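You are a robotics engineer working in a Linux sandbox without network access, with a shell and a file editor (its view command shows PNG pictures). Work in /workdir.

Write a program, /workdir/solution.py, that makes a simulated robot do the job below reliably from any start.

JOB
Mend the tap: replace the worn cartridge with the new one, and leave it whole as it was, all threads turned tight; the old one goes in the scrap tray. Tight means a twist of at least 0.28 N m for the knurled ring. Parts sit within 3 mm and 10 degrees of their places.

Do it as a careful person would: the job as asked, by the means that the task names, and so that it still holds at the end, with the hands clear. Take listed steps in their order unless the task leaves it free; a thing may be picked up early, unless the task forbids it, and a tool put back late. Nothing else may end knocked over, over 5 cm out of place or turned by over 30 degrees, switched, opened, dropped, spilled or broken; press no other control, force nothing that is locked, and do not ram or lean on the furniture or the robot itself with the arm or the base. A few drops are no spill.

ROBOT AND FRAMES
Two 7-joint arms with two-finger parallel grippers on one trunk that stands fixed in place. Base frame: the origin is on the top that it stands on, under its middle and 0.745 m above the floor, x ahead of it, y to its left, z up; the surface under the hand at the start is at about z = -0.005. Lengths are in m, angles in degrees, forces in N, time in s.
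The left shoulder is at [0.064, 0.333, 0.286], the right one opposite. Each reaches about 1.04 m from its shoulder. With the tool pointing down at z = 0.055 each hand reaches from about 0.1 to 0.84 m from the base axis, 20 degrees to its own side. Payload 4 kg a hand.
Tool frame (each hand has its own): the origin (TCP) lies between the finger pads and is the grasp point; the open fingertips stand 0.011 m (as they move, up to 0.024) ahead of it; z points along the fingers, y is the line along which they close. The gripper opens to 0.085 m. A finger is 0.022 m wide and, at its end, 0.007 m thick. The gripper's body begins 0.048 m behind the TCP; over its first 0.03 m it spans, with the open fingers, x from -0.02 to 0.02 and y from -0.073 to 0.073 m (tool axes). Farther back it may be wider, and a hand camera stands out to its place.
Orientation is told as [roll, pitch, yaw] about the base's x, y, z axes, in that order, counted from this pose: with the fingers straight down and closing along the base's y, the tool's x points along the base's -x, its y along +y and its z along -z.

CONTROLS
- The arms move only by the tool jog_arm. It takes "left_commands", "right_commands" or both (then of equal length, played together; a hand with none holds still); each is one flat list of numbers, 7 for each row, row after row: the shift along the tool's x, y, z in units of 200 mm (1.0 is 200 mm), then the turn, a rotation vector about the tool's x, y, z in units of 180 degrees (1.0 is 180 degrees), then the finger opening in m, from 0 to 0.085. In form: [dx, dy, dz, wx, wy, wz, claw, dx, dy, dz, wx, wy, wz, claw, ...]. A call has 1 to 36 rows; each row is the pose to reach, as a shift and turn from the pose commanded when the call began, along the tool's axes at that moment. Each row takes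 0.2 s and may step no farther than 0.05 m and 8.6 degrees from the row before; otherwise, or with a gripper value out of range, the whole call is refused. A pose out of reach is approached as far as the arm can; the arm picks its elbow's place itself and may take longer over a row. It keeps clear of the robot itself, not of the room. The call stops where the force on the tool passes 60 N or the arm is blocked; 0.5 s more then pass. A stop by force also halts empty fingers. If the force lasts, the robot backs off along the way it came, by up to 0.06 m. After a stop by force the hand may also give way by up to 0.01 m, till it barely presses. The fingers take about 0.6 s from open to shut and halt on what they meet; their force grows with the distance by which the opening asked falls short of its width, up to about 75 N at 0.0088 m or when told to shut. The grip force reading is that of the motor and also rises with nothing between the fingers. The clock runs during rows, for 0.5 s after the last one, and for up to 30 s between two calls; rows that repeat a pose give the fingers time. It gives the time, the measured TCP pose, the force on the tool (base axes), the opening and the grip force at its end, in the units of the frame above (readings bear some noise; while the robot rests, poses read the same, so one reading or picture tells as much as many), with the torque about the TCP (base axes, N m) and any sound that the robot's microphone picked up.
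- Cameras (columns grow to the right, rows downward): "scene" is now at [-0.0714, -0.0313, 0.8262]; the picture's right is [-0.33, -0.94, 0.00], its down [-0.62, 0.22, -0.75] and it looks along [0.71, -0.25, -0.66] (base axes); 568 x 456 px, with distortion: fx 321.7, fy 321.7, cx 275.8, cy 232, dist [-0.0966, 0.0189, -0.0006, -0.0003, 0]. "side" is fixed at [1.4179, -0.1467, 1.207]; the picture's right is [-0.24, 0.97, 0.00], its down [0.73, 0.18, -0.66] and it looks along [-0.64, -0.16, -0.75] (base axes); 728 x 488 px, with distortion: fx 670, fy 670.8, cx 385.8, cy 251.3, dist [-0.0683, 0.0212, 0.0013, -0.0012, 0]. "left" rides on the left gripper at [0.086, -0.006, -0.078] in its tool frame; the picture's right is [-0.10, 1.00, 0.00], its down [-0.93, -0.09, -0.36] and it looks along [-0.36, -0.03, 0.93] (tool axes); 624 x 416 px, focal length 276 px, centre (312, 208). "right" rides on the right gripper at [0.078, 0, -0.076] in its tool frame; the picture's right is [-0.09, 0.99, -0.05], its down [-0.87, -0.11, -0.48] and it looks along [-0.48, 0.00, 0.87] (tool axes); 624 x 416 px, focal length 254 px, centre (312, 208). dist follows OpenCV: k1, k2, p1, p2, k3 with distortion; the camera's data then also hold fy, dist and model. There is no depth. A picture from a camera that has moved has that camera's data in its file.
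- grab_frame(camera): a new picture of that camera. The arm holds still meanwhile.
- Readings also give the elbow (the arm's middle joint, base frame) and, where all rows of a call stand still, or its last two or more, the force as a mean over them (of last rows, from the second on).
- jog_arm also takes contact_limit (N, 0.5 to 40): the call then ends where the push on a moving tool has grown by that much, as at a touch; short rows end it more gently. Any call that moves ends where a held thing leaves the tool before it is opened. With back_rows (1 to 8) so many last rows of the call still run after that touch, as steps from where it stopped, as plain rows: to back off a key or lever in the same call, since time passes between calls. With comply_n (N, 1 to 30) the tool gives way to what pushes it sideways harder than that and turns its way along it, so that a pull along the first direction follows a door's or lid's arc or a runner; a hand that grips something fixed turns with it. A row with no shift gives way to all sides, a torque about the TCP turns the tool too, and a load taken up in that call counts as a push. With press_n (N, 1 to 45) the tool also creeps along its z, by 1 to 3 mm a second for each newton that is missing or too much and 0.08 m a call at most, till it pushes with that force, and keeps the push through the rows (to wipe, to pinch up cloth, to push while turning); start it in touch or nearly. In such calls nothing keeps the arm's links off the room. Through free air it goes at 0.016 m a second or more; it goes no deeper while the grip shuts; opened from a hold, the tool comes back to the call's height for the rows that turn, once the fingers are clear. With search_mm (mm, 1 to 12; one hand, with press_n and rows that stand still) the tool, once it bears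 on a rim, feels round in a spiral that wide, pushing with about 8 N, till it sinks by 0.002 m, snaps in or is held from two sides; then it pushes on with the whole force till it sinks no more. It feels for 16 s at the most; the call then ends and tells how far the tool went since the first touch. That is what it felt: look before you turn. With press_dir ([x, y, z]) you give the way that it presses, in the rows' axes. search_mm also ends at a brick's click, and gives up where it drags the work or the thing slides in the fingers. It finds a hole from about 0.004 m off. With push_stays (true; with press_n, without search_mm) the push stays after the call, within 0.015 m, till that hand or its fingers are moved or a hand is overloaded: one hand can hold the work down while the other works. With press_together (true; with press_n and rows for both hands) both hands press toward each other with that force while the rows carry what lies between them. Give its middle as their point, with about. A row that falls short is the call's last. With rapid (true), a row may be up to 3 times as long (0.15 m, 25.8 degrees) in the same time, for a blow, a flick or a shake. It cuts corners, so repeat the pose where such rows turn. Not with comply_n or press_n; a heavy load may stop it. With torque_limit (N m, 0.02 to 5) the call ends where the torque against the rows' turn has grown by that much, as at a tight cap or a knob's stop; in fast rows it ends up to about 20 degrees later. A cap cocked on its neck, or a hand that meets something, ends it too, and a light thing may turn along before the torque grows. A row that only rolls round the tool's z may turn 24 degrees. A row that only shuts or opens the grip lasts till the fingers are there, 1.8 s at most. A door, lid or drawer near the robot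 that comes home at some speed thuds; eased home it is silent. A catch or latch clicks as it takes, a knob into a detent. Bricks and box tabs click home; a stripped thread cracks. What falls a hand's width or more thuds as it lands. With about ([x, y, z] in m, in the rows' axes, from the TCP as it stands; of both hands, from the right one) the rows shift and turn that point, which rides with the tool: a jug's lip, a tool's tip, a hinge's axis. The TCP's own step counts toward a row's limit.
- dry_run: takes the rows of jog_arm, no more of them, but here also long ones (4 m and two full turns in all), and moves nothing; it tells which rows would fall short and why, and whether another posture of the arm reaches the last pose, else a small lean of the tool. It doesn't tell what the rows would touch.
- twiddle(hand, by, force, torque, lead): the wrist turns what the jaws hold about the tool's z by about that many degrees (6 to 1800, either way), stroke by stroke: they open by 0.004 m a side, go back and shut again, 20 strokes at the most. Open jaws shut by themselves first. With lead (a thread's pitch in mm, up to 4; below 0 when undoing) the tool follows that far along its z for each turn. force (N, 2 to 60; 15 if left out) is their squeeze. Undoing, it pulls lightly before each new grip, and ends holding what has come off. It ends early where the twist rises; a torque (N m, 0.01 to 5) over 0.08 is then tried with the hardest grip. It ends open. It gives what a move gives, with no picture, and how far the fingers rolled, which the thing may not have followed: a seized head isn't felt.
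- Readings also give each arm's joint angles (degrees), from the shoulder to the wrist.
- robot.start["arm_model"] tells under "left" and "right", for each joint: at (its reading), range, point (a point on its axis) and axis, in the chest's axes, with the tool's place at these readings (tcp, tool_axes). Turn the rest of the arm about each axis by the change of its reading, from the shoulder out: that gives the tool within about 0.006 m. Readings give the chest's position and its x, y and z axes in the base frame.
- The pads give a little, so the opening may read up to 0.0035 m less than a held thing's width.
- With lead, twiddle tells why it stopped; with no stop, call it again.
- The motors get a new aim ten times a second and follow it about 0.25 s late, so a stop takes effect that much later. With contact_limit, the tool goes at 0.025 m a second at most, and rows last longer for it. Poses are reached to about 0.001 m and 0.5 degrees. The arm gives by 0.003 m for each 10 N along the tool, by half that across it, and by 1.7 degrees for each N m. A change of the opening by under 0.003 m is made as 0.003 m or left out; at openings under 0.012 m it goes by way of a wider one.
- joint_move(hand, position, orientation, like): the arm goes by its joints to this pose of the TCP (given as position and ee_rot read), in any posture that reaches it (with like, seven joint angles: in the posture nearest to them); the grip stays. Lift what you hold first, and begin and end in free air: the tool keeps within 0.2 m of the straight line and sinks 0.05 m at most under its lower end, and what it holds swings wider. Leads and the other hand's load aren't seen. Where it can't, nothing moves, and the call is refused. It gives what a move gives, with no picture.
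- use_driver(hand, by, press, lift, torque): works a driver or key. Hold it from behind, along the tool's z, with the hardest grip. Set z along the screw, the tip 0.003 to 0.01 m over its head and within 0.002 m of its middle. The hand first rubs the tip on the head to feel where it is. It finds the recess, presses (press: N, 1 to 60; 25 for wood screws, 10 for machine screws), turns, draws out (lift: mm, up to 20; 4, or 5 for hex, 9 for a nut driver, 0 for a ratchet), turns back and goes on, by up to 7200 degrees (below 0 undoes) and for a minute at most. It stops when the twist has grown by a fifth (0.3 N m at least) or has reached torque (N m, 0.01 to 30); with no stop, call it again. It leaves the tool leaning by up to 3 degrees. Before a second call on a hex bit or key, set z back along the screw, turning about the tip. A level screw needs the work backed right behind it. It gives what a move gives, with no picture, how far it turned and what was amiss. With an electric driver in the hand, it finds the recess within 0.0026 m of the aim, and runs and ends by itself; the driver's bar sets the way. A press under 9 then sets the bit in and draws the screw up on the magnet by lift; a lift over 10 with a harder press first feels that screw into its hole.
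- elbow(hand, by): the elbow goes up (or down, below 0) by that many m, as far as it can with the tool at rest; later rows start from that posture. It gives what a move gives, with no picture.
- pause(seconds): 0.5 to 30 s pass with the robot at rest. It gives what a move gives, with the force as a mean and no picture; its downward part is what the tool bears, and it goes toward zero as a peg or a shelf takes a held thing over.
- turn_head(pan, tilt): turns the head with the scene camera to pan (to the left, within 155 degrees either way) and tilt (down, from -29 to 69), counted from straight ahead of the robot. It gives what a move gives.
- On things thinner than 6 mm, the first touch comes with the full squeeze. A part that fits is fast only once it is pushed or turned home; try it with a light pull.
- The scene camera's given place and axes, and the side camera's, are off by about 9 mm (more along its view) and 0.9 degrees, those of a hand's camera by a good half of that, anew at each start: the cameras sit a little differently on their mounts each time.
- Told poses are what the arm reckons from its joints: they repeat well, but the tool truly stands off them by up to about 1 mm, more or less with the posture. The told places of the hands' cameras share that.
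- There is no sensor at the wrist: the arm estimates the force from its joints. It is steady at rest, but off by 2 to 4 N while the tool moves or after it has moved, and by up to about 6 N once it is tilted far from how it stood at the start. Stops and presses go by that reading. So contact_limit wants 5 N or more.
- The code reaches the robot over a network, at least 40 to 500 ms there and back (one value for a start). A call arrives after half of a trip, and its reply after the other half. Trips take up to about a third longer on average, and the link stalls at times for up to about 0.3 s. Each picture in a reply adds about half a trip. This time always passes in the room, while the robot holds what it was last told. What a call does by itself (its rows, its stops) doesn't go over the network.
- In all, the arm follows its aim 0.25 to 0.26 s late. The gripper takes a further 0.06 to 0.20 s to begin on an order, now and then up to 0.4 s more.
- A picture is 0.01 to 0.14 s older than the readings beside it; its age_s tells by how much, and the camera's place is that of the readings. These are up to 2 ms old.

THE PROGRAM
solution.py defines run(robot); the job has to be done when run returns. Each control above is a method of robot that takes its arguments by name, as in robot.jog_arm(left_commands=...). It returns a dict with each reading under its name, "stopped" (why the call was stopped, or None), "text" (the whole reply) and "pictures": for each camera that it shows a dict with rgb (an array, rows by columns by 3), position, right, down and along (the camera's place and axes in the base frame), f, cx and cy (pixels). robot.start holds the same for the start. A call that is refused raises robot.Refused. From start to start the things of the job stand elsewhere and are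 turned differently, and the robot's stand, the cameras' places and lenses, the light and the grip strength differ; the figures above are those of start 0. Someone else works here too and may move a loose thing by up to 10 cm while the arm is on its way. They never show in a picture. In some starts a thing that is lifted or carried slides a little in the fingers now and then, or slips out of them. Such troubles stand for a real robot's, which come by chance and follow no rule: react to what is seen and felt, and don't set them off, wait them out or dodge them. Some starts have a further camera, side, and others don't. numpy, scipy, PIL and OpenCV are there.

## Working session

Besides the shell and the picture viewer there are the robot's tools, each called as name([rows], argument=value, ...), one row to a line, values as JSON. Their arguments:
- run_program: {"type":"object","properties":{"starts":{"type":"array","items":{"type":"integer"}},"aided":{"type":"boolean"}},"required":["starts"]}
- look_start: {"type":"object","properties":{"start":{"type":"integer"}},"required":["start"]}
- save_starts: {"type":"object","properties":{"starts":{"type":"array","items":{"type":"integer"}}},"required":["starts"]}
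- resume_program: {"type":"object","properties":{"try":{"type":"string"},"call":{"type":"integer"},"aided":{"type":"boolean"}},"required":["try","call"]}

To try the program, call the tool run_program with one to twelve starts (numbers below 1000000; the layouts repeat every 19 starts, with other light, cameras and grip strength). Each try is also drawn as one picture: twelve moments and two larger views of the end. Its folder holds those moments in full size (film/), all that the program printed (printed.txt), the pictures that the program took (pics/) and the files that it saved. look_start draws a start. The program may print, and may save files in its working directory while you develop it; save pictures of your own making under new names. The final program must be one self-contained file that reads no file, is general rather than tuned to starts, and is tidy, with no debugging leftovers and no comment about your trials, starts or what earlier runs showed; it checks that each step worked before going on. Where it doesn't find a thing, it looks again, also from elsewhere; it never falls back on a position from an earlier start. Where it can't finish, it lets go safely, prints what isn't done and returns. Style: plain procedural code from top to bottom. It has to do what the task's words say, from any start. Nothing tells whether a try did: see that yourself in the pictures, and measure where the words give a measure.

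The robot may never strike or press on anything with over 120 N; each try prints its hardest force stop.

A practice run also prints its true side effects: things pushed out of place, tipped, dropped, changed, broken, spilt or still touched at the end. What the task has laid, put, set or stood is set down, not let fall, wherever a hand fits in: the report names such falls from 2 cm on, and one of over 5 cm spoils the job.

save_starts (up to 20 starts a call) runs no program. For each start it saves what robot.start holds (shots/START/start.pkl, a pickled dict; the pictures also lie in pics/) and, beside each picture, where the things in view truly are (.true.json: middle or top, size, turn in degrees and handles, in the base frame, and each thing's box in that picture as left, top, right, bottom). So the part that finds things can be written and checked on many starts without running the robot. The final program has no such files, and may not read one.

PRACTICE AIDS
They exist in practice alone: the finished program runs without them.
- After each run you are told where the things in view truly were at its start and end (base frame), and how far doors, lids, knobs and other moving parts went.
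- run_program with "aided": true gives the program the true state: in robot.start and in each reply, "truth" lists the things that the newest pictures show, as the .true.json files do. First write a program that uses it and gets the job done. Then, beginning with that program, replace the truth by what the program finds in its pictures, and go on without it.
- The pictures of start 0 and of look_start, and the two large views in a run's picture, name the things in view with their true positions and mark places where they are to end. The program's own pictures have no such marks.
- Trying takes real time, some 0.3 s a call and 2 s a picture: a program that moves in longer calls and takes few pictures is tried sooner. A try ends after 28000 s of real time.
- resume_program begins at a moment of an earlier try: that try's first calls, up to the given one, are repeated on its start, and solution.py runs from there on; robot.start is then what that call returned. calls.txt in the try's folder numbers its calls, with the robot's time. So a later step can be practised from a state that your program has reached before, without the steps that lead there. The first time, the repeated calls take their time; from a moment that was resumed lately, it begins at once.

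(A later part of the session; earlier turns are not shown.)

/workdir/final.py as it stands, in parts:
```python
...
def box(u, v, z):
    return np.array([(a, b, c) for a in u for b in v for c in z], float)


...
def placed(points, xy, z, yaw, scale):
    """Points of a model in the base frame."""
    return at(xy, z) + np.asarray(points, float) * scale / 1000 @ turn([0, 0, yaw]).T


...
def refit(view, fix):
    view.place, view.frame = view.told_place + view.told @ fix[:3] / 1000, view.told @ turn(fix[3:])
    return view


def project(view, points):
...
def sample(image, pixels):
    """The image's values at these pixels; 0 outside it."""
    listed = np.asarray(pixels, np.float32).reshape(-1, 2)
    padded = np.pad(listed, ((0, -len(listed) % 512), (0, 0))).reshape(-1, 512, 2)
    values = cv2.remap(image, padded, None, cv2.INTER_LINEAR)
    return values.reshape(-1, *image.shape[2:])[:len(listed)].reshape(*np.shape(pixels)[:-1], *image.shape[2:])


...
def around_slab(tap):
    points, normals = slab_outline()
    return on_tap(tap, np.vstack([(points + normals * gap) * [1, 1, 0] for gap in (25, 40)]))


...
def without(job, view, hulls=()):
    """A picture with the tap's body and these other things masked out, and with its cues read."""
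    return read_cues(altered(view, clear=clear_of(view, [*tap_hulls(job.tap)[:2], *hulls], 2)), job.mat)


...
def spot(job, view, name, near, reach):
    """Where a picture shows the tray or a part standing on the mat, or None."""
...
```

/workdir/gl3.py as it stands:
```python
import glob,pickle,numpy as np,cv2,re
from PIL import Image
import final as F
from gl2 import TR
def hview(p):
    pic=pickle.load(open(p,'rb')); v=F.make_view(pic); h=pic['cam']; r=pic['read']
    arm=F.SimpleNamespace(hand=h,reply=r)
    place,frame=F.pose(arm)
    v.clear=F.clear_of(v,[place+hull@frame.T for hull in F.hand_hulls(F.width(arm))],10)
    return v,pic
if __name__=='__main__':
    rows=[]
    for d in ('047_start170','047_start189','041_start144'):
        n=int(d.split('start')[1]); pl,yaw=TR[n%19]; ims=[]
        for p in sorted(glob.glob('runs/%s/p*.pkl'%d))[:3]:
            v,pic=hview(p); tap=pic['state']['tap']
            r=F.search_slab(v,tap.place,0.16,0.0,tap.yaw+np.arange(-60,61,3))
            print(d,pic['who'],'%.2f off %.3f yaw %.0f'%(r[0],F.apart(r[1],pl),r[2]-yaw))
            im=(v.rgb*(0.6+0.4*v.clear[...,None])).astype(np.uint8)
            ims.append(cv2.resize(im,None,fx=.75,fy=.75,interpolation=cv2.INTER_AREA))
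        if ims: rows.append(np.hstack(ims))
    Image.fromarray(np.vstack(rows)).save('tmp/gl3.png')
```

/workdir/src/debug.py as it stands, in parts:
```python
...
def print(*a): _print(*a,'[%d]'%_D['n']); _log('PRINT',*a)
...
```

run_program(starts=[228,229,230,231,232,233,234,235,236,237,238,239])

```text
start 228: the program ran to its end; ended at 984 s after 525 calls; force stops 0; side effects: none; picture: runs/055_start228/film.png
truly, at the start (base frame, m): new cartridge middle [0.829, -0.392, 0.038], turned -100.0 degrees; chrome dome middle [0.607, -0.399, 0.127], turned 46.0 degrees; tap lever middle [0.63, -0.421, 0.154], turned 46.0 degrees; scrap tray top [0.767, -0.267, 0.006], turned 38.0 degrees; tap leaflet middle [0.436, -0.155, 0.131], turned 56.0 degrees; mixer tap middle [0.632, -0.423, 0.06], turned 46.0 degrees; tap repair board middle [0.634, -0.439, -0.001], turned 51.0 degrees
truly, at the end (base frame, m): new cartridge middle [0.61, -0.401, 0.117], turned 47.0 degrees; chrome dome middle [0.609, -0.4, 0.127], turned 46.0 degrees; tap lever middle [0.632, -0.423, 0.154], turned 47.0 degrees; worn cartridge middle [0.768, -0.265, 0.042], turned -176.0 degrees; scrap tray top [0.768, -0.268, 0.006], turned 38.0 degrees; mixer tap middle [0.634, -0.424, 0.06], turned 46.0 degrees; tap repair board middle [0.636, -0.44, -0.001], turned 51.0 degrees; scrap tray middle [0.768, -0.268, 0.013], turned 38.0 degrees; tap leaflet middle [0.437, -0.154, 0.131], turned 57.0 degrees
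The tap is mended, and the worn cartridge is in the tray.

start 229: the program ran to its end; ended at 829 s after 508 calls; force stops 0; side effects: none; picture: runs/055_start229/film.png
truly, at the start (base frame, m): new cartridge middle [0.773, -0.265, 0.033], turned -171.0 degrees; chrome dome middle [0.601, -0.33, 0.12], turned 44.0 degrees; tap lever middle [0.623, -0.352, 0.146], turned 44.0 degrees; scrap tray top [0.715, -0.166, 0.002], turned -43.0 degrees; tap leaflet middle [0.366, -0.099, 0.13], turned 39.0 degrees; mixer tap middle [0.625, -0.354, 0.054], turned 44.0 degrees; tap repair board middle [0.619, -0.368, -0.005], turned 56.0 degrees
truly, at the end (base frame, m): new cartridge middle [0.604, -0.332, 0.11], turned 45.0 degrees; chrome dome middle [0.603, -0.331, 0.12], turned 44.0 degrees; tap lever middle [0.625, -0.353, 0.146], turned 45.0 degrees; worn cartridge middle [0.717, -0.165, 0.037], turned -167.0 degrees; scrap tray top [0.718, -0.166, 0.002], turned -43.0 degrees; mixer tap middle [0.627, -0.355, 0.054], turned 44.0 degrees; tap repair board middle [0.621, -0.369, -0.005], turned 56.0 degrees; scrap tray middle [0.718, -0.166, 0.009], turned -43.0 degrees; tap leaflet middle [0.366, -0.099, 0.13], turned 39.0 degrees
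The tap is mended, and the worn cartridge is in the tray.

start 230: the program ran to its end; ended at 856 s after 491 calls; force stops 0; side effects: none; picture: runs/055_start230/film.png
truly, at the start (base frame, m): new cartridge middle [0.576, 0.22, 0.039], turned 103.0 degrees; chrome dome middle [0.423, -0.022, 0.123], turned 100.0 degrees; tap lever middle [0.453, -0.017, 0.148], turned 100.0 degrees; scrap tray top [0.356, 0.231, 0.009], turned 79.0 degrees; mixer tap middle [0.456, -0.016, 0.059], turned 100.0 degrees; tap repair board middle [0.455, -0.016, 0.002], turned 90.0 degrees; tap leaflet middle [0.154, 0.057, 0.121], turned 91.0 degrees; scrap tray middle [0.356, 0.231, 0.016], turned 79.0 degrees
truly, at the end (base frame, m): new cartridge middle [0.426, -0.023, 0.113], turned 101.0 degrees; chrome dome middle [0.424, -0.023, 0.123], turned 101.0 degrees; tap lever middle [0.454, -0.017, 0.148], turned 101.0 degrees; worn cartridge middle [0.357, 0.229, 0.043], turned -8.0 degrees; scrap tray top [0.357, 0.231, 0.009], turned 79.0 degrees; mixer tap middle [0.457, -0.017, 0.059], turned 101.0 degrees; tap repair board middle [0.456, -0.017, 0.002], turned 90.0 degrees; tap leaflet middle [0.154, 0.057, 0.121], turned 91.0 degrees; scrap tray middle [0.357, 0.231, 0.016], turned 79.0 degrees
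The tap is mended, and the worn cartridge is in the tray.

start 231: the program ran to its end; ended at 882 s after 454 calls; force stops 0; side effects: none; picture: runs/055_start231/film.png
truly, at the start (base frame, m): new cartridge middle [0.658, -0.179, 0.038], turned 135.0 degrees; chrome dome middle [0.405, -0.3, 0.125], turned 41.0 degrees; tap lever middle [0.425, -0.324, 0.151], turned 41.0 degrees; scrap tray top [0.556, -0.153, 0.007], turned 35.0 degrees; tap leaflet middle [0.303, -0.08, 0.128], turned 34.0 degrees; mixer tap middle [0.427, -0.326, 0.059], turned 41.0 degrees; tap repair board middle [0.415, -0.35, 0.0], turned 37.0 degrees
truly, at the end (base frame, m): new cartridge middle [0.406, -0.302, 0.115], turned 46.0 degrees; chrome dome middle [0.405, -0.301, 0.125], turned 44.0 degrees; tap lever middle [0.428, -0.323, 0.151], turned 46.0 degrees; worn cartridge middle [0.557, -0.151, 0.042], turned -171.0 degrees; scrap tray top [0.557, -0.154, 0.007], turned 35.0 degrees; mixer tap middle [0.43, -0.325, 0.059], turned 46.0 degrees; tap repair board middle [0.417, -0.351, 0.0], turned 37.0 degrees; tap leaflet middle [0.303, -0.08, 0.128], turned 34.0 degrees; scrap tray middle [0.557, -0.154, 0.014], turned 35.0 degrees
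The tap is mended, and the worn cartridge is in the tray.

start 232: the program ran to its end; ended at 789 s after 477 calls; force stops 0; side effects: none; picture: runs/055_start232/film.png
truly, at the start (base frame, m): new cartridge middle [0.748, -0.273, 0.037], turned 46.0 degrees; chrome dome middle [0.561, -0.305, 0.122], turned 45.0 degrees; tap lever middle [0.583, -0.327, 0.148], turned 45.0 degrees; scrap tray top [0.748, -0.139, 0.007], turned 62.0 degrees; tap leaflet middle [0.348, -0.044, 0.138], turned 61.0 degrees
truly, at the end (base frame, m): new cartridge middle [0.564, -0.308, 0.112], turned 44.0 degrees; chrome dome middle [0.563, -0.307, 0.122], turned 44.0 degrees; tap lever middle [0.585, -0.329, 0.148], turned 44.0 degrees; worn cartridge middle [0.751, -0.137, 0.041], turned -166.0 degrees; scrap tray top [0.749, -0.14, 0.007], turned 62.0 degrees; mixer tap middle [0.586, -0.331, 0.057], turned 44.0 degrees; tap repair board middle [0.566, -0.348, -0.001], turned 48.0 degrees; tap leaflet middle [0.348, -0.044, 0.138], turned 61.0 degrees; scrap tray middle [0.749, -0.14, 0.014], turned 62.0 degrees
The tap is mended, and the worn cartridge is in the tray.

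start 233: the program ran to its end; ended at 1447 s after 780 calls; force stops 0; side effects: mixer cartridge worn on the floor; picture: runs/055_start233/film.png
truly, at the start (base frame, m): new cartridge middle [0.603, 0.009, 0.032], turned 114.0 degrees; chrome dome middle [0.506, -0.113, 0.121], turned 78.0 degrees; tap lever middle [0.537, -0.12, 0.147], turned 78.0 degrees; scrap tray top [0.515, 0.108, 0.0], turned -75.0 degrees; tap leaflet middle [0.232, 0.046, 0.127], turned 68.0 degrees; mixer tap middle [0.54, -0.121, 0.054], turned 78.0 degrees; scrap tray middle [0.515, 0.108, 0.007], turned -75.0 degrees; tap repair board middle [0.547, -0.139, -0.007], turned 76.0 degrees
truly, at the end (base frame, m): new cartridge middle [0.508, -0.113, 0.11], turned 78.0 degrees; chrome dome middle [0.507, -0.113, 0.121], turned 78.0 degrees; tap lever middle [0.538, -0.119, 0.147], turned 79.0 degrees; scrap tray top [0.435, 0.105, 0.0], turned -94.0 degrees; mixer tap middle [0.541, -0.12, 0.054], turned 79.0 degrees; tap repair board middle [0.549, -0.139, -0.007], turned 76.0 degrees; scrap tray middle [0.435, 0.105, 0.007], turned -94.0 degrees; tap leaflet middle [0.231, 0.046, 0.127], turned 69.0 degrees
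Trying to put the new cartridge in: the new cartridge slipped.
Trying to put the new cartridge in: the fingers missed the new cartridge.
Trying to put the new cartridge in: the fingers missed the new cartridge.
Trying to put the new cartridge in: the fingers missed the new cartridge.
The tap is mended, and the worn cartridge is in the tray.

start 234: the program ran to its end; ended at 1190 s after 853 calls; force stops 0; side effects: none; picture: runs/055_start234/film.png
truly, at the start (base frame, m): new cartridge middle [0.664, -0.264, 0.041], turned 91.0 degrees; chrome dome middle [0.414, -0.356, 0.132], turned 45.0 degrees; tap lever middle [0.438, -0.379, 0.16], turned 45.0 degrees; scrap tray top [0.589, -0.134, 0.008], turned 139.0 degrees; tap leaflet middle [0.258, -0.067, 0.125], turned 62.0 degrees; mixer tap middle [0.439, -0.381, 0.063], turned 45.0 degrees; tap repair board middle [0.453, -0.366, 0.0], turned 44.0 degrees
truly, at the end (base frame, m): new cartridge middle [0.418, -0.358, 0.122], turned 45.0 degrees; chrome dome middle [0.417, -0.357, 0.132], turned 45.0 degrees; tap lever middle [0.441, -0.38, 0.161], turned 45.0 degrees; worn cartridge middle [0.591, -0.132, 0.045], turned -158.0 degrees; scrap tray top [0.59, -0.135, 0.008], turned 139.0 degrees; mixer tap middle [0.443, -0.382, 0.063], turned 45.0 degrees; tap repair board middle [0.456, -0.366, 0.0], turned 44.0 degrees; tap leaflet middle [0.258, -0.067, 0.125], turned 62.0 degrees; scrap tray middle [0.59, -0.135, 0.015], turned 139.0 degrees
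Trying to unscrew the ring: the ring slipped.
The tap is mended, and the worn cartridge is in the tray.

start 235: the program ran to its end; ended at 799 s after 455 calls; force stops 0; side effects: none; picture: runs/055_start235/film.png
truly, at the start (base frame, m): new cartridge middle [0.417, 0.47, 0.041], turned 71.0 degrees; chrome dome middle [0.405, 0.245, 0.125], turned 123.0 degrees; tap lever middle [0.43, 0.261, 0.15], turned 123.0 degrees; scrap tray top [0.223, 0.402, 0.01], turned -120.0 degrees; tap leaflet middle [0.264, 0.022, 0.128], turned 130.0 degrees; scrap tray middle [0.223, 0.402, 0.017], turned -120.0 degrees; mixer tap middle [0.432, 0.263, 0.061], turned 123.0 degrees; tap repair board middle [0.463, 0.262, 0.003], turned 132.0 degrees
truly, at the end (base frame, m): new cartridge middle [0.407, 0.246, 0.115], turned 124.0 degrees; chrome dome middle [0.406, 0.245, 0.125], turned 123.0 degrees; tap lever middle [0.431, 0.262, 0.15], turned 124.0 degrees; worn cartridge middle [0.208, 0.395, 0.044], turned 33.0 degrees; scrap tray top [0.223, 0.402, 0.01], turned -120.0 degrees; mixer tap middle [0.433, 0.263, 0.061], turned 123.0 degrees; tap repair board middle [0.464, 0.263, 0.003], turned 132.0 degrees; scrap tray middle [0.223, 0.402, 0.017], turned -120.0 degrees; tap leaflet middle [0.264, 0.022, 0.128], turned 130.0 degrees
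The tap is mended, and the worn cartridge is in the tray.

start 236: the program ran to its end; ended at 907 s after 529 calls; force stops 0; side effects: none; picture: runs/055_start236/film.png
truly, at the start (base frame, m): new cartridge middle [0.68, 0.117, 0.042], turned 131.0 degrees; chrome dome middle [0.446, -0.078, 0.13], turned 80.0 degrees; tap lever middle [0.478, -0.083, 0.156], turned 80.0 degrees; scrap tray top [0.538, 0.115, 0.01], turned -120.0 degrees; mixer tap middle [0.48, -0.083, 0.063], turned 80.0 degrees; tap leaflet middle [0.193, 0.039, 0.131], turned 83.0 degrees; tap repair board middle [0.508, -0.079, 0.003], turned 79.0 degrees; scrap tray middle [0.538, 0.115, 0.017], turned -120.0 degrees
truly, at the end (base frame, m): new cartridge middle [0.447, -0.079, 0.12], turned 81.0 degrees; chrome dome middle [0.446, -0.079, 0.13], turned 79.0 degrees; tap lever middle [0.477, -0.084, 0.156], turned 81.0 degrees; worn cartridge middle [0.537, 0.117, 0.046], turned -136.0 degrees; scrap tray top [0.538, 0.115, 0.01], turned -120.0 degrees; mixer tap middle [0.48, -0.084, 0.063], turned 81.0 degrees; tap repair board middle [0.51, -0.079, 0.003], turned 79.0 degrees; tap leaflet middle [0.193, 0.039, 0.131], turned 83.0 degrees; scrap tray middle [0.538, 0.115, 0.017], turned -120.0 degrees
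Trying to put the new cartridge in: the new cartridge slipped.
Trying to put the new cartridge in: the new cartridge slipped.
The tap is mended, and the worn cartridge is in the tray.

start 237: the program ran to its end; ended at 977 s after 513 calls; force stops 0; side effects: none; picture: runs/055_start237/film.png
truly, at the start (base frame, m): new cartridge middle [0.621, -0.219, 0.035], turned 168.0 degrees; chrome dome middle [0.423, -0.25, 0.124], turned 41.0 degrees; tap lever middle [0.444, -0.274, 0.15], turned 41.0 degrees; scrap tray top [0.539, -0.024, 0.003], turned -149.0 degrees; scrap tray middle [0.539, -0.024, 0.01], turned -149.0 degrees; tap leaflet middle [0.205, -0.072, 0.124], turned 62.0 degrees; mixer tap middle [0.445, -0.276, 0.056], turned 41.0 degrees; tap repair board middle [0.459, -0.292, -0.004], turned 52.0 degrees
truly, at the end (base frame, m): new cartridge middle [0.424, -0.251, 0.113], turned 41.0 degrees; chrome dome middle [0.423, -0.25, 0.124], turned -65.0 degrees; tap lever middle [0.444, -0.275, 0.15], turned 41.0 degrees; worn cartridge middle [0.539, -0.022, 0.039], turned -166.0 degrees; scrap tray top [0.54, -0.024, 0.003], turned -149.0 degrees; mixer tap middle [0.446, -0.276, 0.056], turned 41.0 degrees; tap repair board middle [0.46, -0.292, -0.004], turned 52.0 degrees; tap leaflet middle [0.205, -0.072, 0.124], turned 62.0 degrees; scrap tray middle [0.54, -0.024, 0.01], turned -149.0 degrees
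Trying to put the dome on: the dome slipped.
The tap is mended, and the worn cartridge is in the tray.

start 238: the program ran to its end; ended at 903 s after 504 calls; force stops 0; side effects: none; picture: runs/055_start238/film.png
truly, at the start (base frame, m): new cartridge middle [0.713, 0.048, 0.035], turned -65.0 degrees; chrome dome middle [0.497, -0.096, 0.121], turned 70.0 degrees; tap lever middle [0.526, -0.106, 0.147], turned 70.0 degrees; scrap tray top [0.597, 0.095, 0.004], turned -83.0 degrees; tap leaflet middle [0.231, -0.022, 0.117], turned 79.0 degrees; mixer tap middle [0.529, -0.107, 0.056], turned 70.0 degrees; tap repair board middle [0.553, -0.134, -0.003], turned 76.0 degrees
truly, at the end (base frame, m): new cartridge middle [0.5, -0.096, 0.111], turned 70.0 degrees; chrome dome middle [0.499, -0.095, 0.121], turned 70.0 degrees; tap lever middle [0.528, -0.106, 0.147], turned 70.0 degrees; worn cartridge middle [0.598, 0.095, 0.039], turned -143.0 degrees; scrap tray top [0.599, 0.095, 0.004], turned -83.0 degrees; mixer tap middle [0.53, -0.107, 0.056], turned 70.0 degrees; tap repair board middle [0.554, -0.134, -0.003], turned 76.0 degrees; tap leaflet middle [0.231, -0.022, 0.117], turned 79.0 degrees; scrap tray middle [0.599, 0.095, 0.011], turned -83.0 degrees
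The tap is mended, and the worn cartridge is in the tray.

start 239: the program ran to its end; ended at 802 s after 462 calls; force stops 0; side effects: none; picture: runs/055_start239/film.png
truly, at the start (base frame, m): new cartridge middle [0.626, -0.351, 0.037], turned 28.0 degrees; chrome dome middle [0.353, -0.412, 0.129], turned 46.0 degrees; tap lever middle [0.377, -0.435, 0.157], turned 46.0 degrees; scrap tray top [0.515, -0.238, 0.004], turned 47.0 degrees; tap leaflet middle [0.283, -0.109, 0.129], turned 42.0 degrees; mixer tap middle [0.379, -0.437, 0.059], turned 46.0 degrees; tap repair board middle [0.395, -0.47, -0.003], turned 37.0 degrees; scrap tray middle [0.515, -0.238, 0.011], turned 47.0 degrees
truly, at the end (base frame, m): new cartridge middle [0.355, -0.414, 0.119], turned 47.0 degrees; chrome dome middle [0.354, -0.413, 0.129], turned 46.0 degrees; tap lever middle [0.378, -0.436, 0.157], turned 45.0 degrees; worn cartridge middle [0.515, -0.238, 0.041], turned -170.0 degrees; scrap tray top [0.515, -0.239, 0.004], turned 47.0 degrees; mixer tap middle [0.38, -0.438, 0.059], turned 46.0 degrees; tap repair board middle [0.396, -0.471, -0.003], turned 37.0 degrees; scrap tray middle [0.515, -0.239, 0.011], turned 47.0 degrees; tap leaflet middle [0.283, -0.109, 0.129], turned 42.0 degrees
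The tap is mended, and the worn cartridge is in the tray.
```

View /workdir/runs/054_start219/film.png

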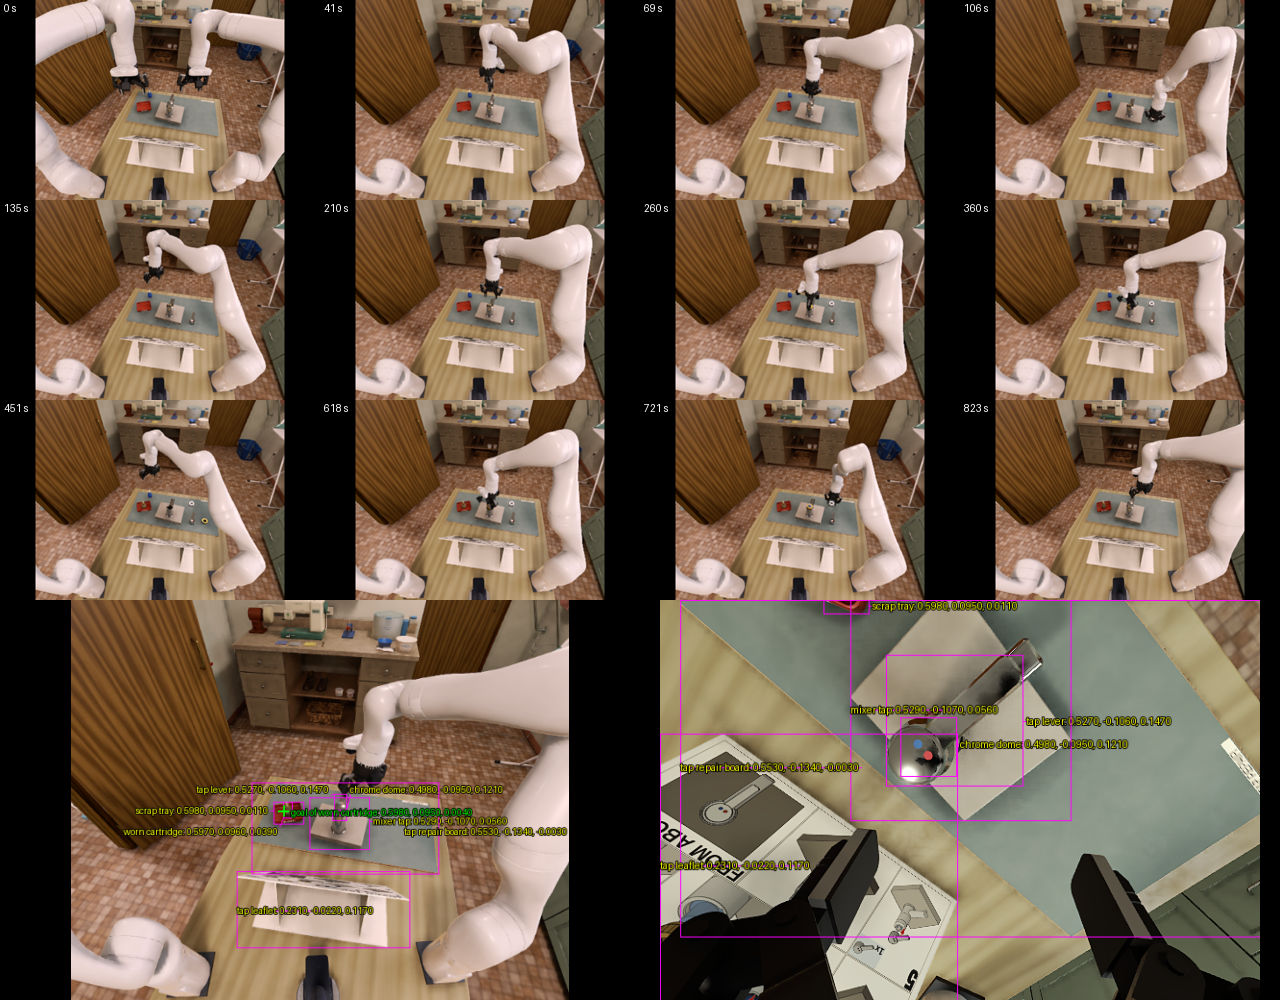

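View /workdir/runs/055_start233/film.png

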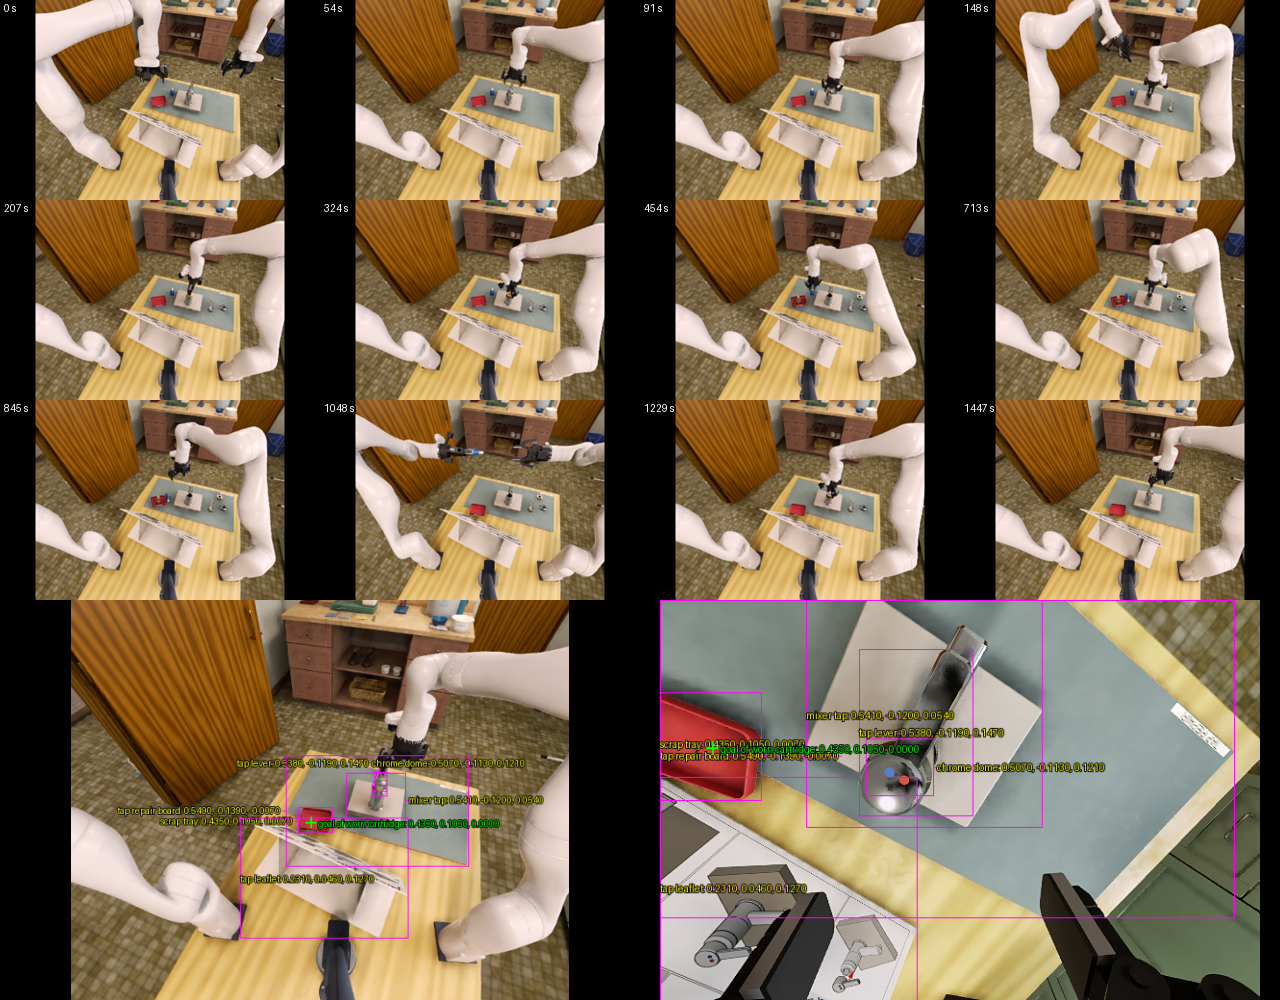

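```bash
cd /workdir && ls runs/055_start233/pics/*.png | xargs -n1 basename | tr '\n' ' '; cat mont.py
```

```text
000_left.png 000_right.png 000_scene.png 000_side.png 012_right.png 014_right.png 017_right.png 019_right.png 022_right.png 026_right.png 028_right.png 040_right.png 052_right.png 074_right.png 078_right.png 132_right.png 135_right.png 155_right.png 236_right.png 239_right.png 241_right.png 279_right.png 289_right.png 291_right.png 294_right.png 312_right.png 323_right.png 325_right.png 327_right.png 329_right.png 332_right.png 334_right.png 336_right.png 338_right.png 340_right.png 342_right.png 344_right.png 346_right.png 360_right.png 371_right.png 373_right.png 375_right.png 377_right.png 379_right.png 381_right.png 383_right.png 385_right.png 387_right.png 390_right.png 392_right.png 394_right.png 396_right.png 398_right.png 400_right.png 402_right.png 418_right.png 431_right.png 433_right.png 435_right.png 437_right.png 439_right.png 441_right.png 443_right.png 445_right.png 447_right.png 449_right.png 452_right.png 454_right.png 456_right.png 458_right.png 460_right.png 462_right.png 464_right.png 466_right.png 468_right.png 470_right.png 473_right.png 475_right.png 477_right.png 479_right.png 481_right.png 483_right.png 485_right.png 487_right.png 490_right.png 492_right.png 495_right.png 497_right.png 511_right.png 521_right.png 523_right.png 525_right.png 527_right.png 529_right.png 531_right.png 533_right.png 535_right.png 538_right.png 540_right.png 542_right.png 544_right.png 603_right.png 607_right.png 610_right.png 623_right.png 640_right.png 650_right.png 653_right.png 668_right.png 753_right.png 762_right.png 765_right.png 779_right.png 793_right.png 802_right.png 805_right.png 813_right.png 832_right.png 842_right.png import sys,cv2,numpy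 as np
def mont(ims,cols,out,labels=None,scale=1):
    h=max(i.shape[0] for i in ims);w=max(i.shape[1] for i in ims)
    rows=(len(ims)+cols-1)//cols
    M=np.zeros((rows*h,cols*w,3),np.uint8)
    for k,i in enumerate(ims):
        i=i.copy()
        if labels: cv2.putText(i,str(labels[k]),(5,22),0,0.7,(0,255,255),2)
        M[k//cols*h:k//cols*h+i.shape[0],k%cols*w:k%cols*w+i.shape[1]]=i
    if scale!=1: M=cv2.resize(M,None,fx=scale,fy=scale,interpolation=cv2.INTER_AREA if scale<1 else cv2.INTER_CUBIC)
    cv2.imwrite(out,M)
if __name__=='__main__':
    out=sys.argv[1];cols=int(sys.argv[2]);sc=float(sys.argv[3])
    mont([cv2.imread(f) for f in sys.argv[4:]],cols,out,[f.replace('/pics','').replace('shots/','').replace('.png','')[-24:] for f in sys.argv[4:]],sc)
```

```bash
cd /workdir && P=runs/055_start233/pics && python3 mont.py tmp/m.png 3 0.72 $P/294_right.png $P/340_right.png $P/346_right.png $P/402_right.png $P/497_right.png $P/538_right.png $P/544_right.png $P/603_right.png $P/607_right.png; ls runs/055_start233/film
```

```text
00_0s.png
01_54s.png
02_91s.png
03_148s.png
04_207s.png
05_324s.png
06_454s.png
07_713s.png
08_845s.png
09_1048s.png
10_1229s.png
11_1447s.png
```

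View /workdir/tmp/m.png

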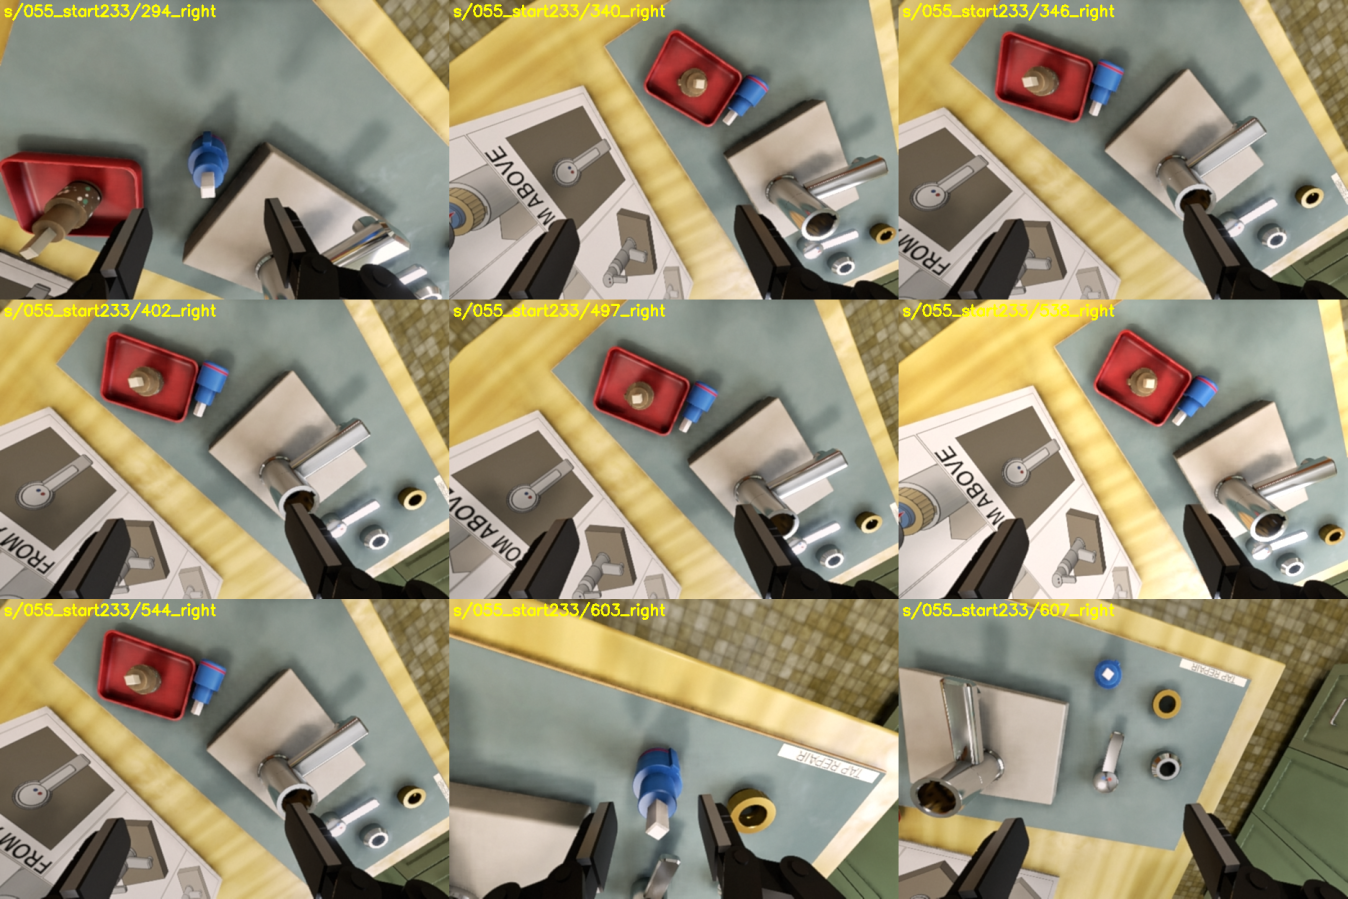

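```bash
cd /workdir && sed -n 540,562p runs/055_start233/calls.txt | tr '\n' ';'; echo; grep -n "^def find_tray" -A24 src/*.py | cut -d- -f3-; grep -n "^def has_colour" -A16 src/*.py | cut -d- -f3-; sed -n '/^def tip_length/,/^def make_arm/p' src/motion.py; cat > solution.py <<'P'
def run(robot):
    print(robot.start["right_position"], robot.start["right_ee_rot"], robot.start["right_gripper_width"])
    for c in ("right", "side", "scene"):
        robot.grab_frame(camera=c)
P
```

```text
540 1093.5 s jog_arm;541 1095.7 s jog_arm;542 1098.5 s jog_arm;543 1099.3 s jog_arm;544 1100.1 s jog_arm;545 1101.0 s jog_arm;546 1102.2 s jog_arm;547 1102.2 s grab_frame;548 1104.5 s jog_arm;549 1105.8 s jog_arm;550 1105.9 s grab_frame;551 1108.3 s jog_arm;552 1110.0 s jog_arm;553 1110.1 s grab_frame;554 1111.3 s jog_arm;555 1114.5 s jog_arm;556 1115.8 s jog_arm;557 1117.2 s jog_arm;558 1118.3 s jog_arm;559 1119.5 s jog_arm;560 1123.3 s jog_arm;561 1124.6 s jog_arm;562 1125.8 s jog_arm;
src/seeing3.py:96:def find_tray(view, near, reach, floor):
    """The middle and sides of the red tray, or None; its turn is told only if all of it is in view."""
    cell = 0.002
    points = grid(near, reach + 0.08, cell, floor + 0.018)
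    pixels = project(view, points)
    red = cv2.morphologyEx(np.uint8(sample(view.cues["red"], pixels) > 0.5), cv2.MORPH_CLOSE, np.ones((3, 3)))
    hidden = cv2.dilate(np.uint8(sample(view.clear, pixels) < 0.99), np.ones((5, 5)))
    trays = []
    for contour in cv2.findContours(red, cv2.RETR_EXTERNAL, cv2.CHAIN_APPROX_NONE)[0]:
        middle, sides, yaw = cv2.minAreaRect(contour)
        filled = cv2.contourArea(cv2.convexHull(contour)) / max(sides[0] * sides[1], 1)
        whole = hidden[contour[:, 0, 1], contour[:, 0, 0]].mean() < 0.12
        if max(sides) * cell < 0.17 and (filled > 0.8 or not whole) and min(sides) * cell > (0.06 if whole else 0.04):
            trays.append(SimpleNamespace(place=points[0, 0, :2] + np.array(middle) * cell, yaw=yaw if whole else None,
                                         sides=np.array(sides) * cell))
    return min(trays, key=lambda tray: (tray.yaw is None, apart(tray.place, near)), default=None)


def around_slab(tap):
    points, normals = slab_outline()
    return on_tap(tap, np.vstack([(points + normals * gap) * [1, 1, 0] for gap in (25, 40)]))


def find_mat(views, tap):
    """Points of the oblong mat that any of these pictures shows bare, and how much room each has around it."""
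src/seeing3.py:46:def has_colour(views, name, middle, axes, scale):
    """Whether the pictures show a part's own colour where it would be in this pose; others are of a like size."""
    points = middle + (circle(0.4 * PARTS[name].size, 9, 24) - middle_of(name)) * scale / 1000 @ axes.T
    maps = [np.dstack([view.cues["blue"], view.cues["brass"], view.clear]) for view in views]
    blue, brass, seen = sum(sample(image, project(view, points)).sum(0) for image, view in zip(maps, views))
    return ("blue" if blue > 0.15 * seen else "brass" if brass > 0.5 * seen else "grey") in PARTS[name].colours


def find_round(view, name, near, reach, floor, scale):
    """The best place for a round part that stands at the height floor, and its score."""
    for half, cell, count in ((reach, 0.0015, 12), (0.003, 0.00025, 48)):
        places = grid(near, half, cell, floor)[:, :, None]
        score = 0
        for cue, weight, radius, height in LOOKS[name]:
            rim = circle(radius, height, count) * scale / 1000
            values = (edge_match(view, places + rim, np.cross(rim, [0, 0, 0.01])) if cue == "edge"
                      else sample(view.cues[cue], project(view, places + rim)))
def tip_length(opening):
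    """How far the fingertips stand ahead of the TCP; they swing on links as they shut."""
    return np.sqrt(0.05715 ** 2 - (opening / 2 - 0.0049) ** 2) - 0.0325


def hand_hulls(opening):
    """The fingers and the gripper's body as convex groups of points in the tool's frame."""
    gap, tip = opening / 2, tip_length(opening)
    pad = np.vstack([box((-0.011, 0.011), (gap, gap + 0.008), [tip]),
                     box((-0.014, 0.014), (gap, gap + 0.02), [tip - 0.04])])
    links = np.vstack([box((-0.02, 0.02), (gap, gap + 0.028), [tip - 0.04]),
                       box((-0.02, 0.02), (0, 0.07), [-0.075])])
    body = np.vstack([circle(0.038, -0.055), circle(0.045, -0.14)])
    return [hull * [1, side, 1] for hull in (pad, links) for side in (-1, 1)] + [body]


def whole_hand(opening):
    """The same with the camera, the housings on the gripper and the wrist."""
    return hand_hulls(opening) + [box((0.05, 0.11), (-0.027, 0.027), (-0.065, -0.12)),
                                  box((-0.06, -0.03), (-0.022, 0.022), (-0.082, -0.135)),
                                  box((0.04, 0.08), (-0.048, 0.048), (-0.15, -0.185)),
                                  np.vstack([circle(0.046, -0.14), circle(0.046, -0.3)])]


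@cache
def hand_points(opening):
    points = [np.linspace(a, b, 7) for hull in whole_hand(opening) for a, b in combinations(hull, 2)]
    return np.unique(np.round(np.vstack(points), 3), axis=0)


@cache
def hand_faces(opening):
    return [np.unique(ConvexHull(hull).equations.round(5), axis=0) for hull in whole_hand(opening)]


def clearance(points, opening, place, frame):
    """How near these points come to a hand at this pose; below 0 some are inside it."""
    local = frame.T @ (points - place).T
    return min((faces[:, :3] @ local + faces[:, 3:]).max(0).min() for faces in hand_faces(opening))


# ---------------------------------------------------------------- moving an arm

def make_arm(robot, hand):
```

```bash
cd /workdir && sed -n 484,512p runs/055_start233/calls.txt | tr '\n' ';'
```

```text
484 938.3 s grab_frame;485 940.3 s jog_arm;486 940.4 s grab_frame;487 942.4 s jog_arm;488 942.4 s grab_frame;489 944.0 s jog_arm;490 944.1 s grab_frame;491 973.2 s jog_arm;492 979.8 s jog_arm;493 981.1 s jog_arm;494 986.5 s jog_arm;495 987.3 s jog_arm;496 992.8 s jog_arm;497 995.4 s jog_arm;498 997.5 s jog_arm;499 999.7 s jog_arm;500 1004.6 s joint_move;501 1005.3 s jog_arm;502 1007.4 s joint_move;503 1009.4 s joint_move;504 1011.5 s joint_move;505 1015.6 s jog_arm;506 1017.4 s jog_arm;507 1020.8 s jog_arm;508 1022.1 s jog_arm;509 1023.5 s jog_arm;510 1025.8 s jog_arm;511 1027.6 s jog_arm;512 1033.2 s jog_arm;
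```

resume_program(try="055_start233", call=498, aided=true)

```text
start 233: the program ran to its end; ended at 998 s after 3 calls; force stops 0; side effects: mixer cartridge is still touched; scrap tray is still touched; picture: runs/056_start233/film.png
truly, at the start (base frame, m): new cartridge middle [0.603, 0.009, 0.032], turned 114.0 degrees; chrome dome middle [0.506, -0.113, 0.121], turned 78.0 degrees; tap lever middle [0.537, -0.12, 0.147], turned 78.0 degrees; scrap tray top [0.515, 0.108, 0.0], turned -75.0 degrees; tap leaflet middle [0.232, 0.046, 0.127], turned 68.0 degrees; mixer tap middle [0.54, -0.121, 0.054], turned 78.0 degrees; scrap tray middle [0.515, 0.108, 0.007], turned -75.0 degrees; tap repair board middle [0.547, -0.139, -0.007], turned 76.0 degrees
truly, at the end (base frame, m): new cartridge middle [0.507, 0.031, 0.205], turned -80.0 degrees; knurled ring middle [0.595, -0.372, 0.005], turned 110.0 degrees; chrome dome middle [0.495, -0.382, 0.007], turned 173.0 degrees; tap lever middle [0.504, -0.291, 0.011], turned 77.0 degrees; worn cartridge middle [0.479, 0.101, 0.226], turned -142.0 degrees; scrap tray top [0.482, 0.1, 0.19], turned -80.0 degrees; scrap tray middle [0.482, 0.1, 0.197], turned -80.0 degrees; mixer tap middle [0.54, -0.121, 0.054], turned 78.0 degrees; tap repair board middle [0.548, -0.139, -0.007], turned 76.0 degrees; tap leaflet middle [0.232, 0.046, 0.127], turned 68.0 degrees
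[0.51, 0.0315, 0.2205] [0.4, 45.0, -169.8] 0.0372
```

```bash
cd /workdir && cp old/solution_054.py solution.py && cp -r src old/src_054 && grep -n "WIDE" src/motion.py; sed -n '/^def grip(/,/^def /p;/^def let_go/,$p' src/motion.py; grep -n "^def middle_of" -A3 src/*.py; cat mkres.py; cat > tr.py <<'P'
import glob,pickle,re,numpy as np,cv2
from multiprocessing import Pool
from final import *
from gl3 import hview
def one(d):
    out=[]; L=open(d+'/log.txt').read().split('\n'); stage=''
    for i,l in enumerate(L):
        if ' pic ' in l and 'locate' in l and "spot ('tray', namespace" in L[i+1] and 'yaw=None' not in L[i+1]:
            p=d+'/p%03d.pkl'%int(l.split()[0])
            try: v,pic=hview(p)
            except FileNotFoundError: continue
            st=pic['state']; tap=st['tap']; refit(v,st['fix'])
            job=SimpleNamespace(tap=tap,mat=around_slab(tap)); tray=spot(job,v,'tray',v.place,0.15)
            if tray is None or tray.yaw is None: continue
            w=without(job,v)
            u,q=(np.linspace(-1,1,40)*(s/2-0.008)*1000 for s in tray.sides)
            px=project(w,placed(box(u,q,[18]),tray.place,tap.floor,tray.yaw,1.0))
            cov=(sample(w.clear,px)-sample(w.cues['red'],px))
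            full='worn cartridge' in st['loose']
            out.append((p,full,cov.mean(),(cov>0.5).mean()))
    return out
if __name__=='__main__':
    with Pool(2) as P: R=sum(P.map(one,[f[:-8] for f in glob.glob('runs/0[34]*/log.txt')]),[])
    for full in (False,True):
        S=sorted([r for r in R if r[1]==full],key=lambda r:r[2]*(1 if full else -1)); A=np.array([r[2:] for r in S])
        print(full,len(A),np.percentile(A,[0,2,10,50,90,98,100],axis=0).T.round(3)); print([(r[0][5:],round(float(r[2]),3)) for r in S[:6]])
P
timeout 550 python3 tr.py
```

```text
25:SHUT, WIDE = 0.0, 0.085
224:                          side=1 if hand == "left" else -1, opening=WIDE, held=None)
338:    arm.opening, arm.held = min(opening, WIDE), None
def grip(arm, opening):
    arm.opening, arm.held = min(opening, WIDE), None
    stand(arm)
    return width(arm)


def slide(arm, vector, step, **options):
def let_go(arm, distance=0.04):
    """Open the fingers and draw them back off the part."""
    grip(arm, width(arm) + PLAY)
    slide(arm, -distance * arm.aim[1][:, 2], 0.015)


def roll(arm, degrees, step=12, lead=0.0, **options):
    """Turn about the tool's own axis, clockwise from above, sinking by lead for each full turn."""
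    place, frame = arm.aim
    angles = np.linspace(0, degrees, int(np.ceil(abs(degrees) / step)) + 1)[1:]
    return jog(arm, [(place - [0, 0, lead * a / 360], frame @ turn([0, 0, a])) for a in angles], **options)


def raise_elbow(arm):
    """Bring the elbow back up when it has wandered to one side."""
    wrist = arm.aim[0] - WRIST_TO_TCP * arm.aim[1][:, 2]
    aside = (arm.reply[arm.hand + "_elbow"] - shoulder(arm))[:2] @ heading(outward(arm, wrist) + 90)
    if abs(aside) > 0.22 - 0.2 * apart(wrist, shoulder(arm)):
        ask(arm, "elbow", hand=arm.hand, by=0.3)
        arm.aim = pose(arm)


def move(arm, place, yaw=None, lean=None, step=0.03, rest=0, **options):
    """Go straight through free air, turning the way that keeps the wrist off its stops."""
    start = arm.aim[0]
    start_yaw, start_lean = yaw_and_lean(arm.aim[1])
    lean = lean_to_reach(arm, place) if lean is None else lean
    by_joint = wrist_yaw(arm, start, -arm.side * arm.reply[arm.hand + "_joint angles"][6])
    start_yaw = by_joint + wrap(start_yaw - by_joint)
    kept = np.clip(start_yaw - wrist_yaw(arm, place), -160, 160)
    yaw = wrist_yaw(arm, place, kept if yaw is None else wrist_angle(arm, place, yaw))
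    angle = abs(yaw - start_yaw) + np.linalg.norm(lean - start_lean)
    count = int(max(1, np.ceil(np.linalg.norm(place - start) / step), np.ceil(angle / 7.5)))
    poses = [(start + (place - start) * s,
              tool_axes(start_yaw + (yaw - start_yaw) * s, start_lean + (lean - start_lean) * s))
             for s in np.minimum(np.arange(1, count + rest + 1) / count, 1)]
    for first in range(0, len(poses), 18):
        leg = poses[first:first + 18]
        if jog(arm, leg, **options):
            raise Trouble("the arm was " + arm.reply["stopped"])
        off, askew = miss(arm, leg[-1])
        arm.aim = between(arm.aim, pose(arm), 1.0 if off > 2 or askew > 1.2 else 0.1)
        if off > 15 or askew > 5:
            raise Trouble("the arm fell short of a pose")


def move_exactly(arm, place, yaw, lean=UPRIGHT):
    for _ in range(3):
        move(arm, place, yaw, lean, step=0.02, rest=3)
        off, askew = miss(arm, (place, tool_axes(yaw, lean)))
        if off < 0.5 and askew < 0.4:
            return
        arm.aim = between(arm.aim, pose(arm), 0.7)


def high_place(arm, way):
    return at(shoulder(arm)[:2] + 0.45 * heading(way), CLEAR_OF_ROOM)


def swing(arm, way):
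    """Swing the hand, high above the bench and with the elbow up, till it stands this way from the shoulder."""
    shift(arm, max(CLEAR_OF_ROOM - position(arm)[2], 0), 0.03)
    begin = outward(arm, position(arm))
    for angle in np.linspace(begin, way, int(abs(way - begin) / 45) + 2)[1:].tolist():
        try:
            ask(arm, "joint_move", hand=arm.hand, position=high_place(arm, angle).tolist(),
                orientation=[0, 0, wrap(angle + 180)], like=[-arm.side * angle, 20, 0, 55, 0, 105, 0])
            arm.aim = pose(arm)
        except Trouble:
            move(arm, high_place(arm, angle), angle + 180, UPRIGHT)
        check_hold(arm)
        if arm.reply["stopped"]:
            raise Trouble("the arm was " + arm.reply["stopped"])


def creep(arm, way, goal):
    """Go gently this way, at most till level with a goal, and tell whether something was met."""
    for _ in range(5):
        free, left = push(arm, way), way @ (goal - arm.aim[0])
        if left < 0.001 or not slide(arm, left * way, 0.0025, contact_limit=6):
            return push(arm, way) - free > 3 and way @ (goal - position(arm)) > 0.001
        met = position(arm)
        slide(arm, 0.0025 * way, 0.0025)
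        if way @ (position(arm) - met) < 0.0012:
            return True
    return True


def touch_down(arm, lowest):
    return creep(arm, DOWN, at(arm.aim[0], lowest))


def press(arm, newtons):
    """Lean on what the tool touches, through the arm's own give."""
    for _ in range(10):
        missing = newtons - push(arm)
        if missing < 2.5 or shift(arm, -min(missing / 2600, 0.009), 0.002):
            break


def ease(arm):
    """Take the push or pull off, leaving the tool where it is."""
    shift(arm, position(arm)[2] - arm.aim[0][2], 0.005)


def pull(arm, height, newtons):
    """Rise slowly to a height, pulling no harder than this, and tell whether that was enough."""
    for _ in range(3):
        if not shift(arm, height - arm.aim[0][2], 0.00125, contact_limit=newtons):
            return True
        ease(arm)
    return False


def lift_lightly(arm, height):
    """Lift the held part to a height if a light pull frees it. If it sticks, or bears the tap's weight, go back."""
    start, free = arm.aim[0][2], min(push(arm), 0)
    for goal in (min(start + 0.008, height), height):
        if not pull(arm, goal, 11) or push(arm) < free - 6:
            shift(arm, start - arm.aim[0][2], 0.002)
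            return False
    return True
src/motion.py:158:def middle_of(name):
src/motion.py-159-    return np.array([0, 0, PARTS[name].height / 2])
src/motion.py-160-
src/motion.py-161-
import pickle,sys,numpy as np,lzma,base64
run,k,end=sys.argv[1],int(sys.argv[2]),int(sys.argv[3]); st=pickle.load(open(f'runs/{run}/state{k}.pkl','rb'))
if len(sys.argv)>4: exec(sys.argv[4])
for v in st['first_views']: v.rgb=None; v.cues={'edge':np.float32(np.round(v.cues['edge']*8)/8)}
z=base64.b85encode(lzma.compress(pickle.dumps(st))); open('/workdir/tmp/res.py','w').write('\nimport lzma,base64\n_RESUME=(%d,lzma.decompress(base64.b85decode(%r)),%d)\n'%(k,z,end))
False 276 [[0.    0.    0.001 0.011 0.221 0.364 0.39 ]
 [0.    0.    0.    0.004 0.215 0.361 0.408]]
[('044_start149/p029.pkl', 0.39), ('045_start149/p029.pkl', 0.376), ('042_start149/p160.pkl', 0.369), ('042_start149/p029.pkl', 0.368), ('045_start149/p216.pkl', 0.367), ('044_start149/p214.pkl', 0.365)]
True 152 [[0.103 0.11  0.115 0.138 0.267 0.416 0.441]
 [0.103 0.106 0.112 0.138 0.251 0.417 0.426]]
[('041_start136/p185.pkl', 0.103), ('042_start150/p251.pkl', 0.106), ('042_start148/p260.pkl', 0.106), ('039_start112/p549.pkl', 0.11), ('039_start112/p252.pkl', 0.112), ('031_start91/p215.pkl', 0.112)]
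```

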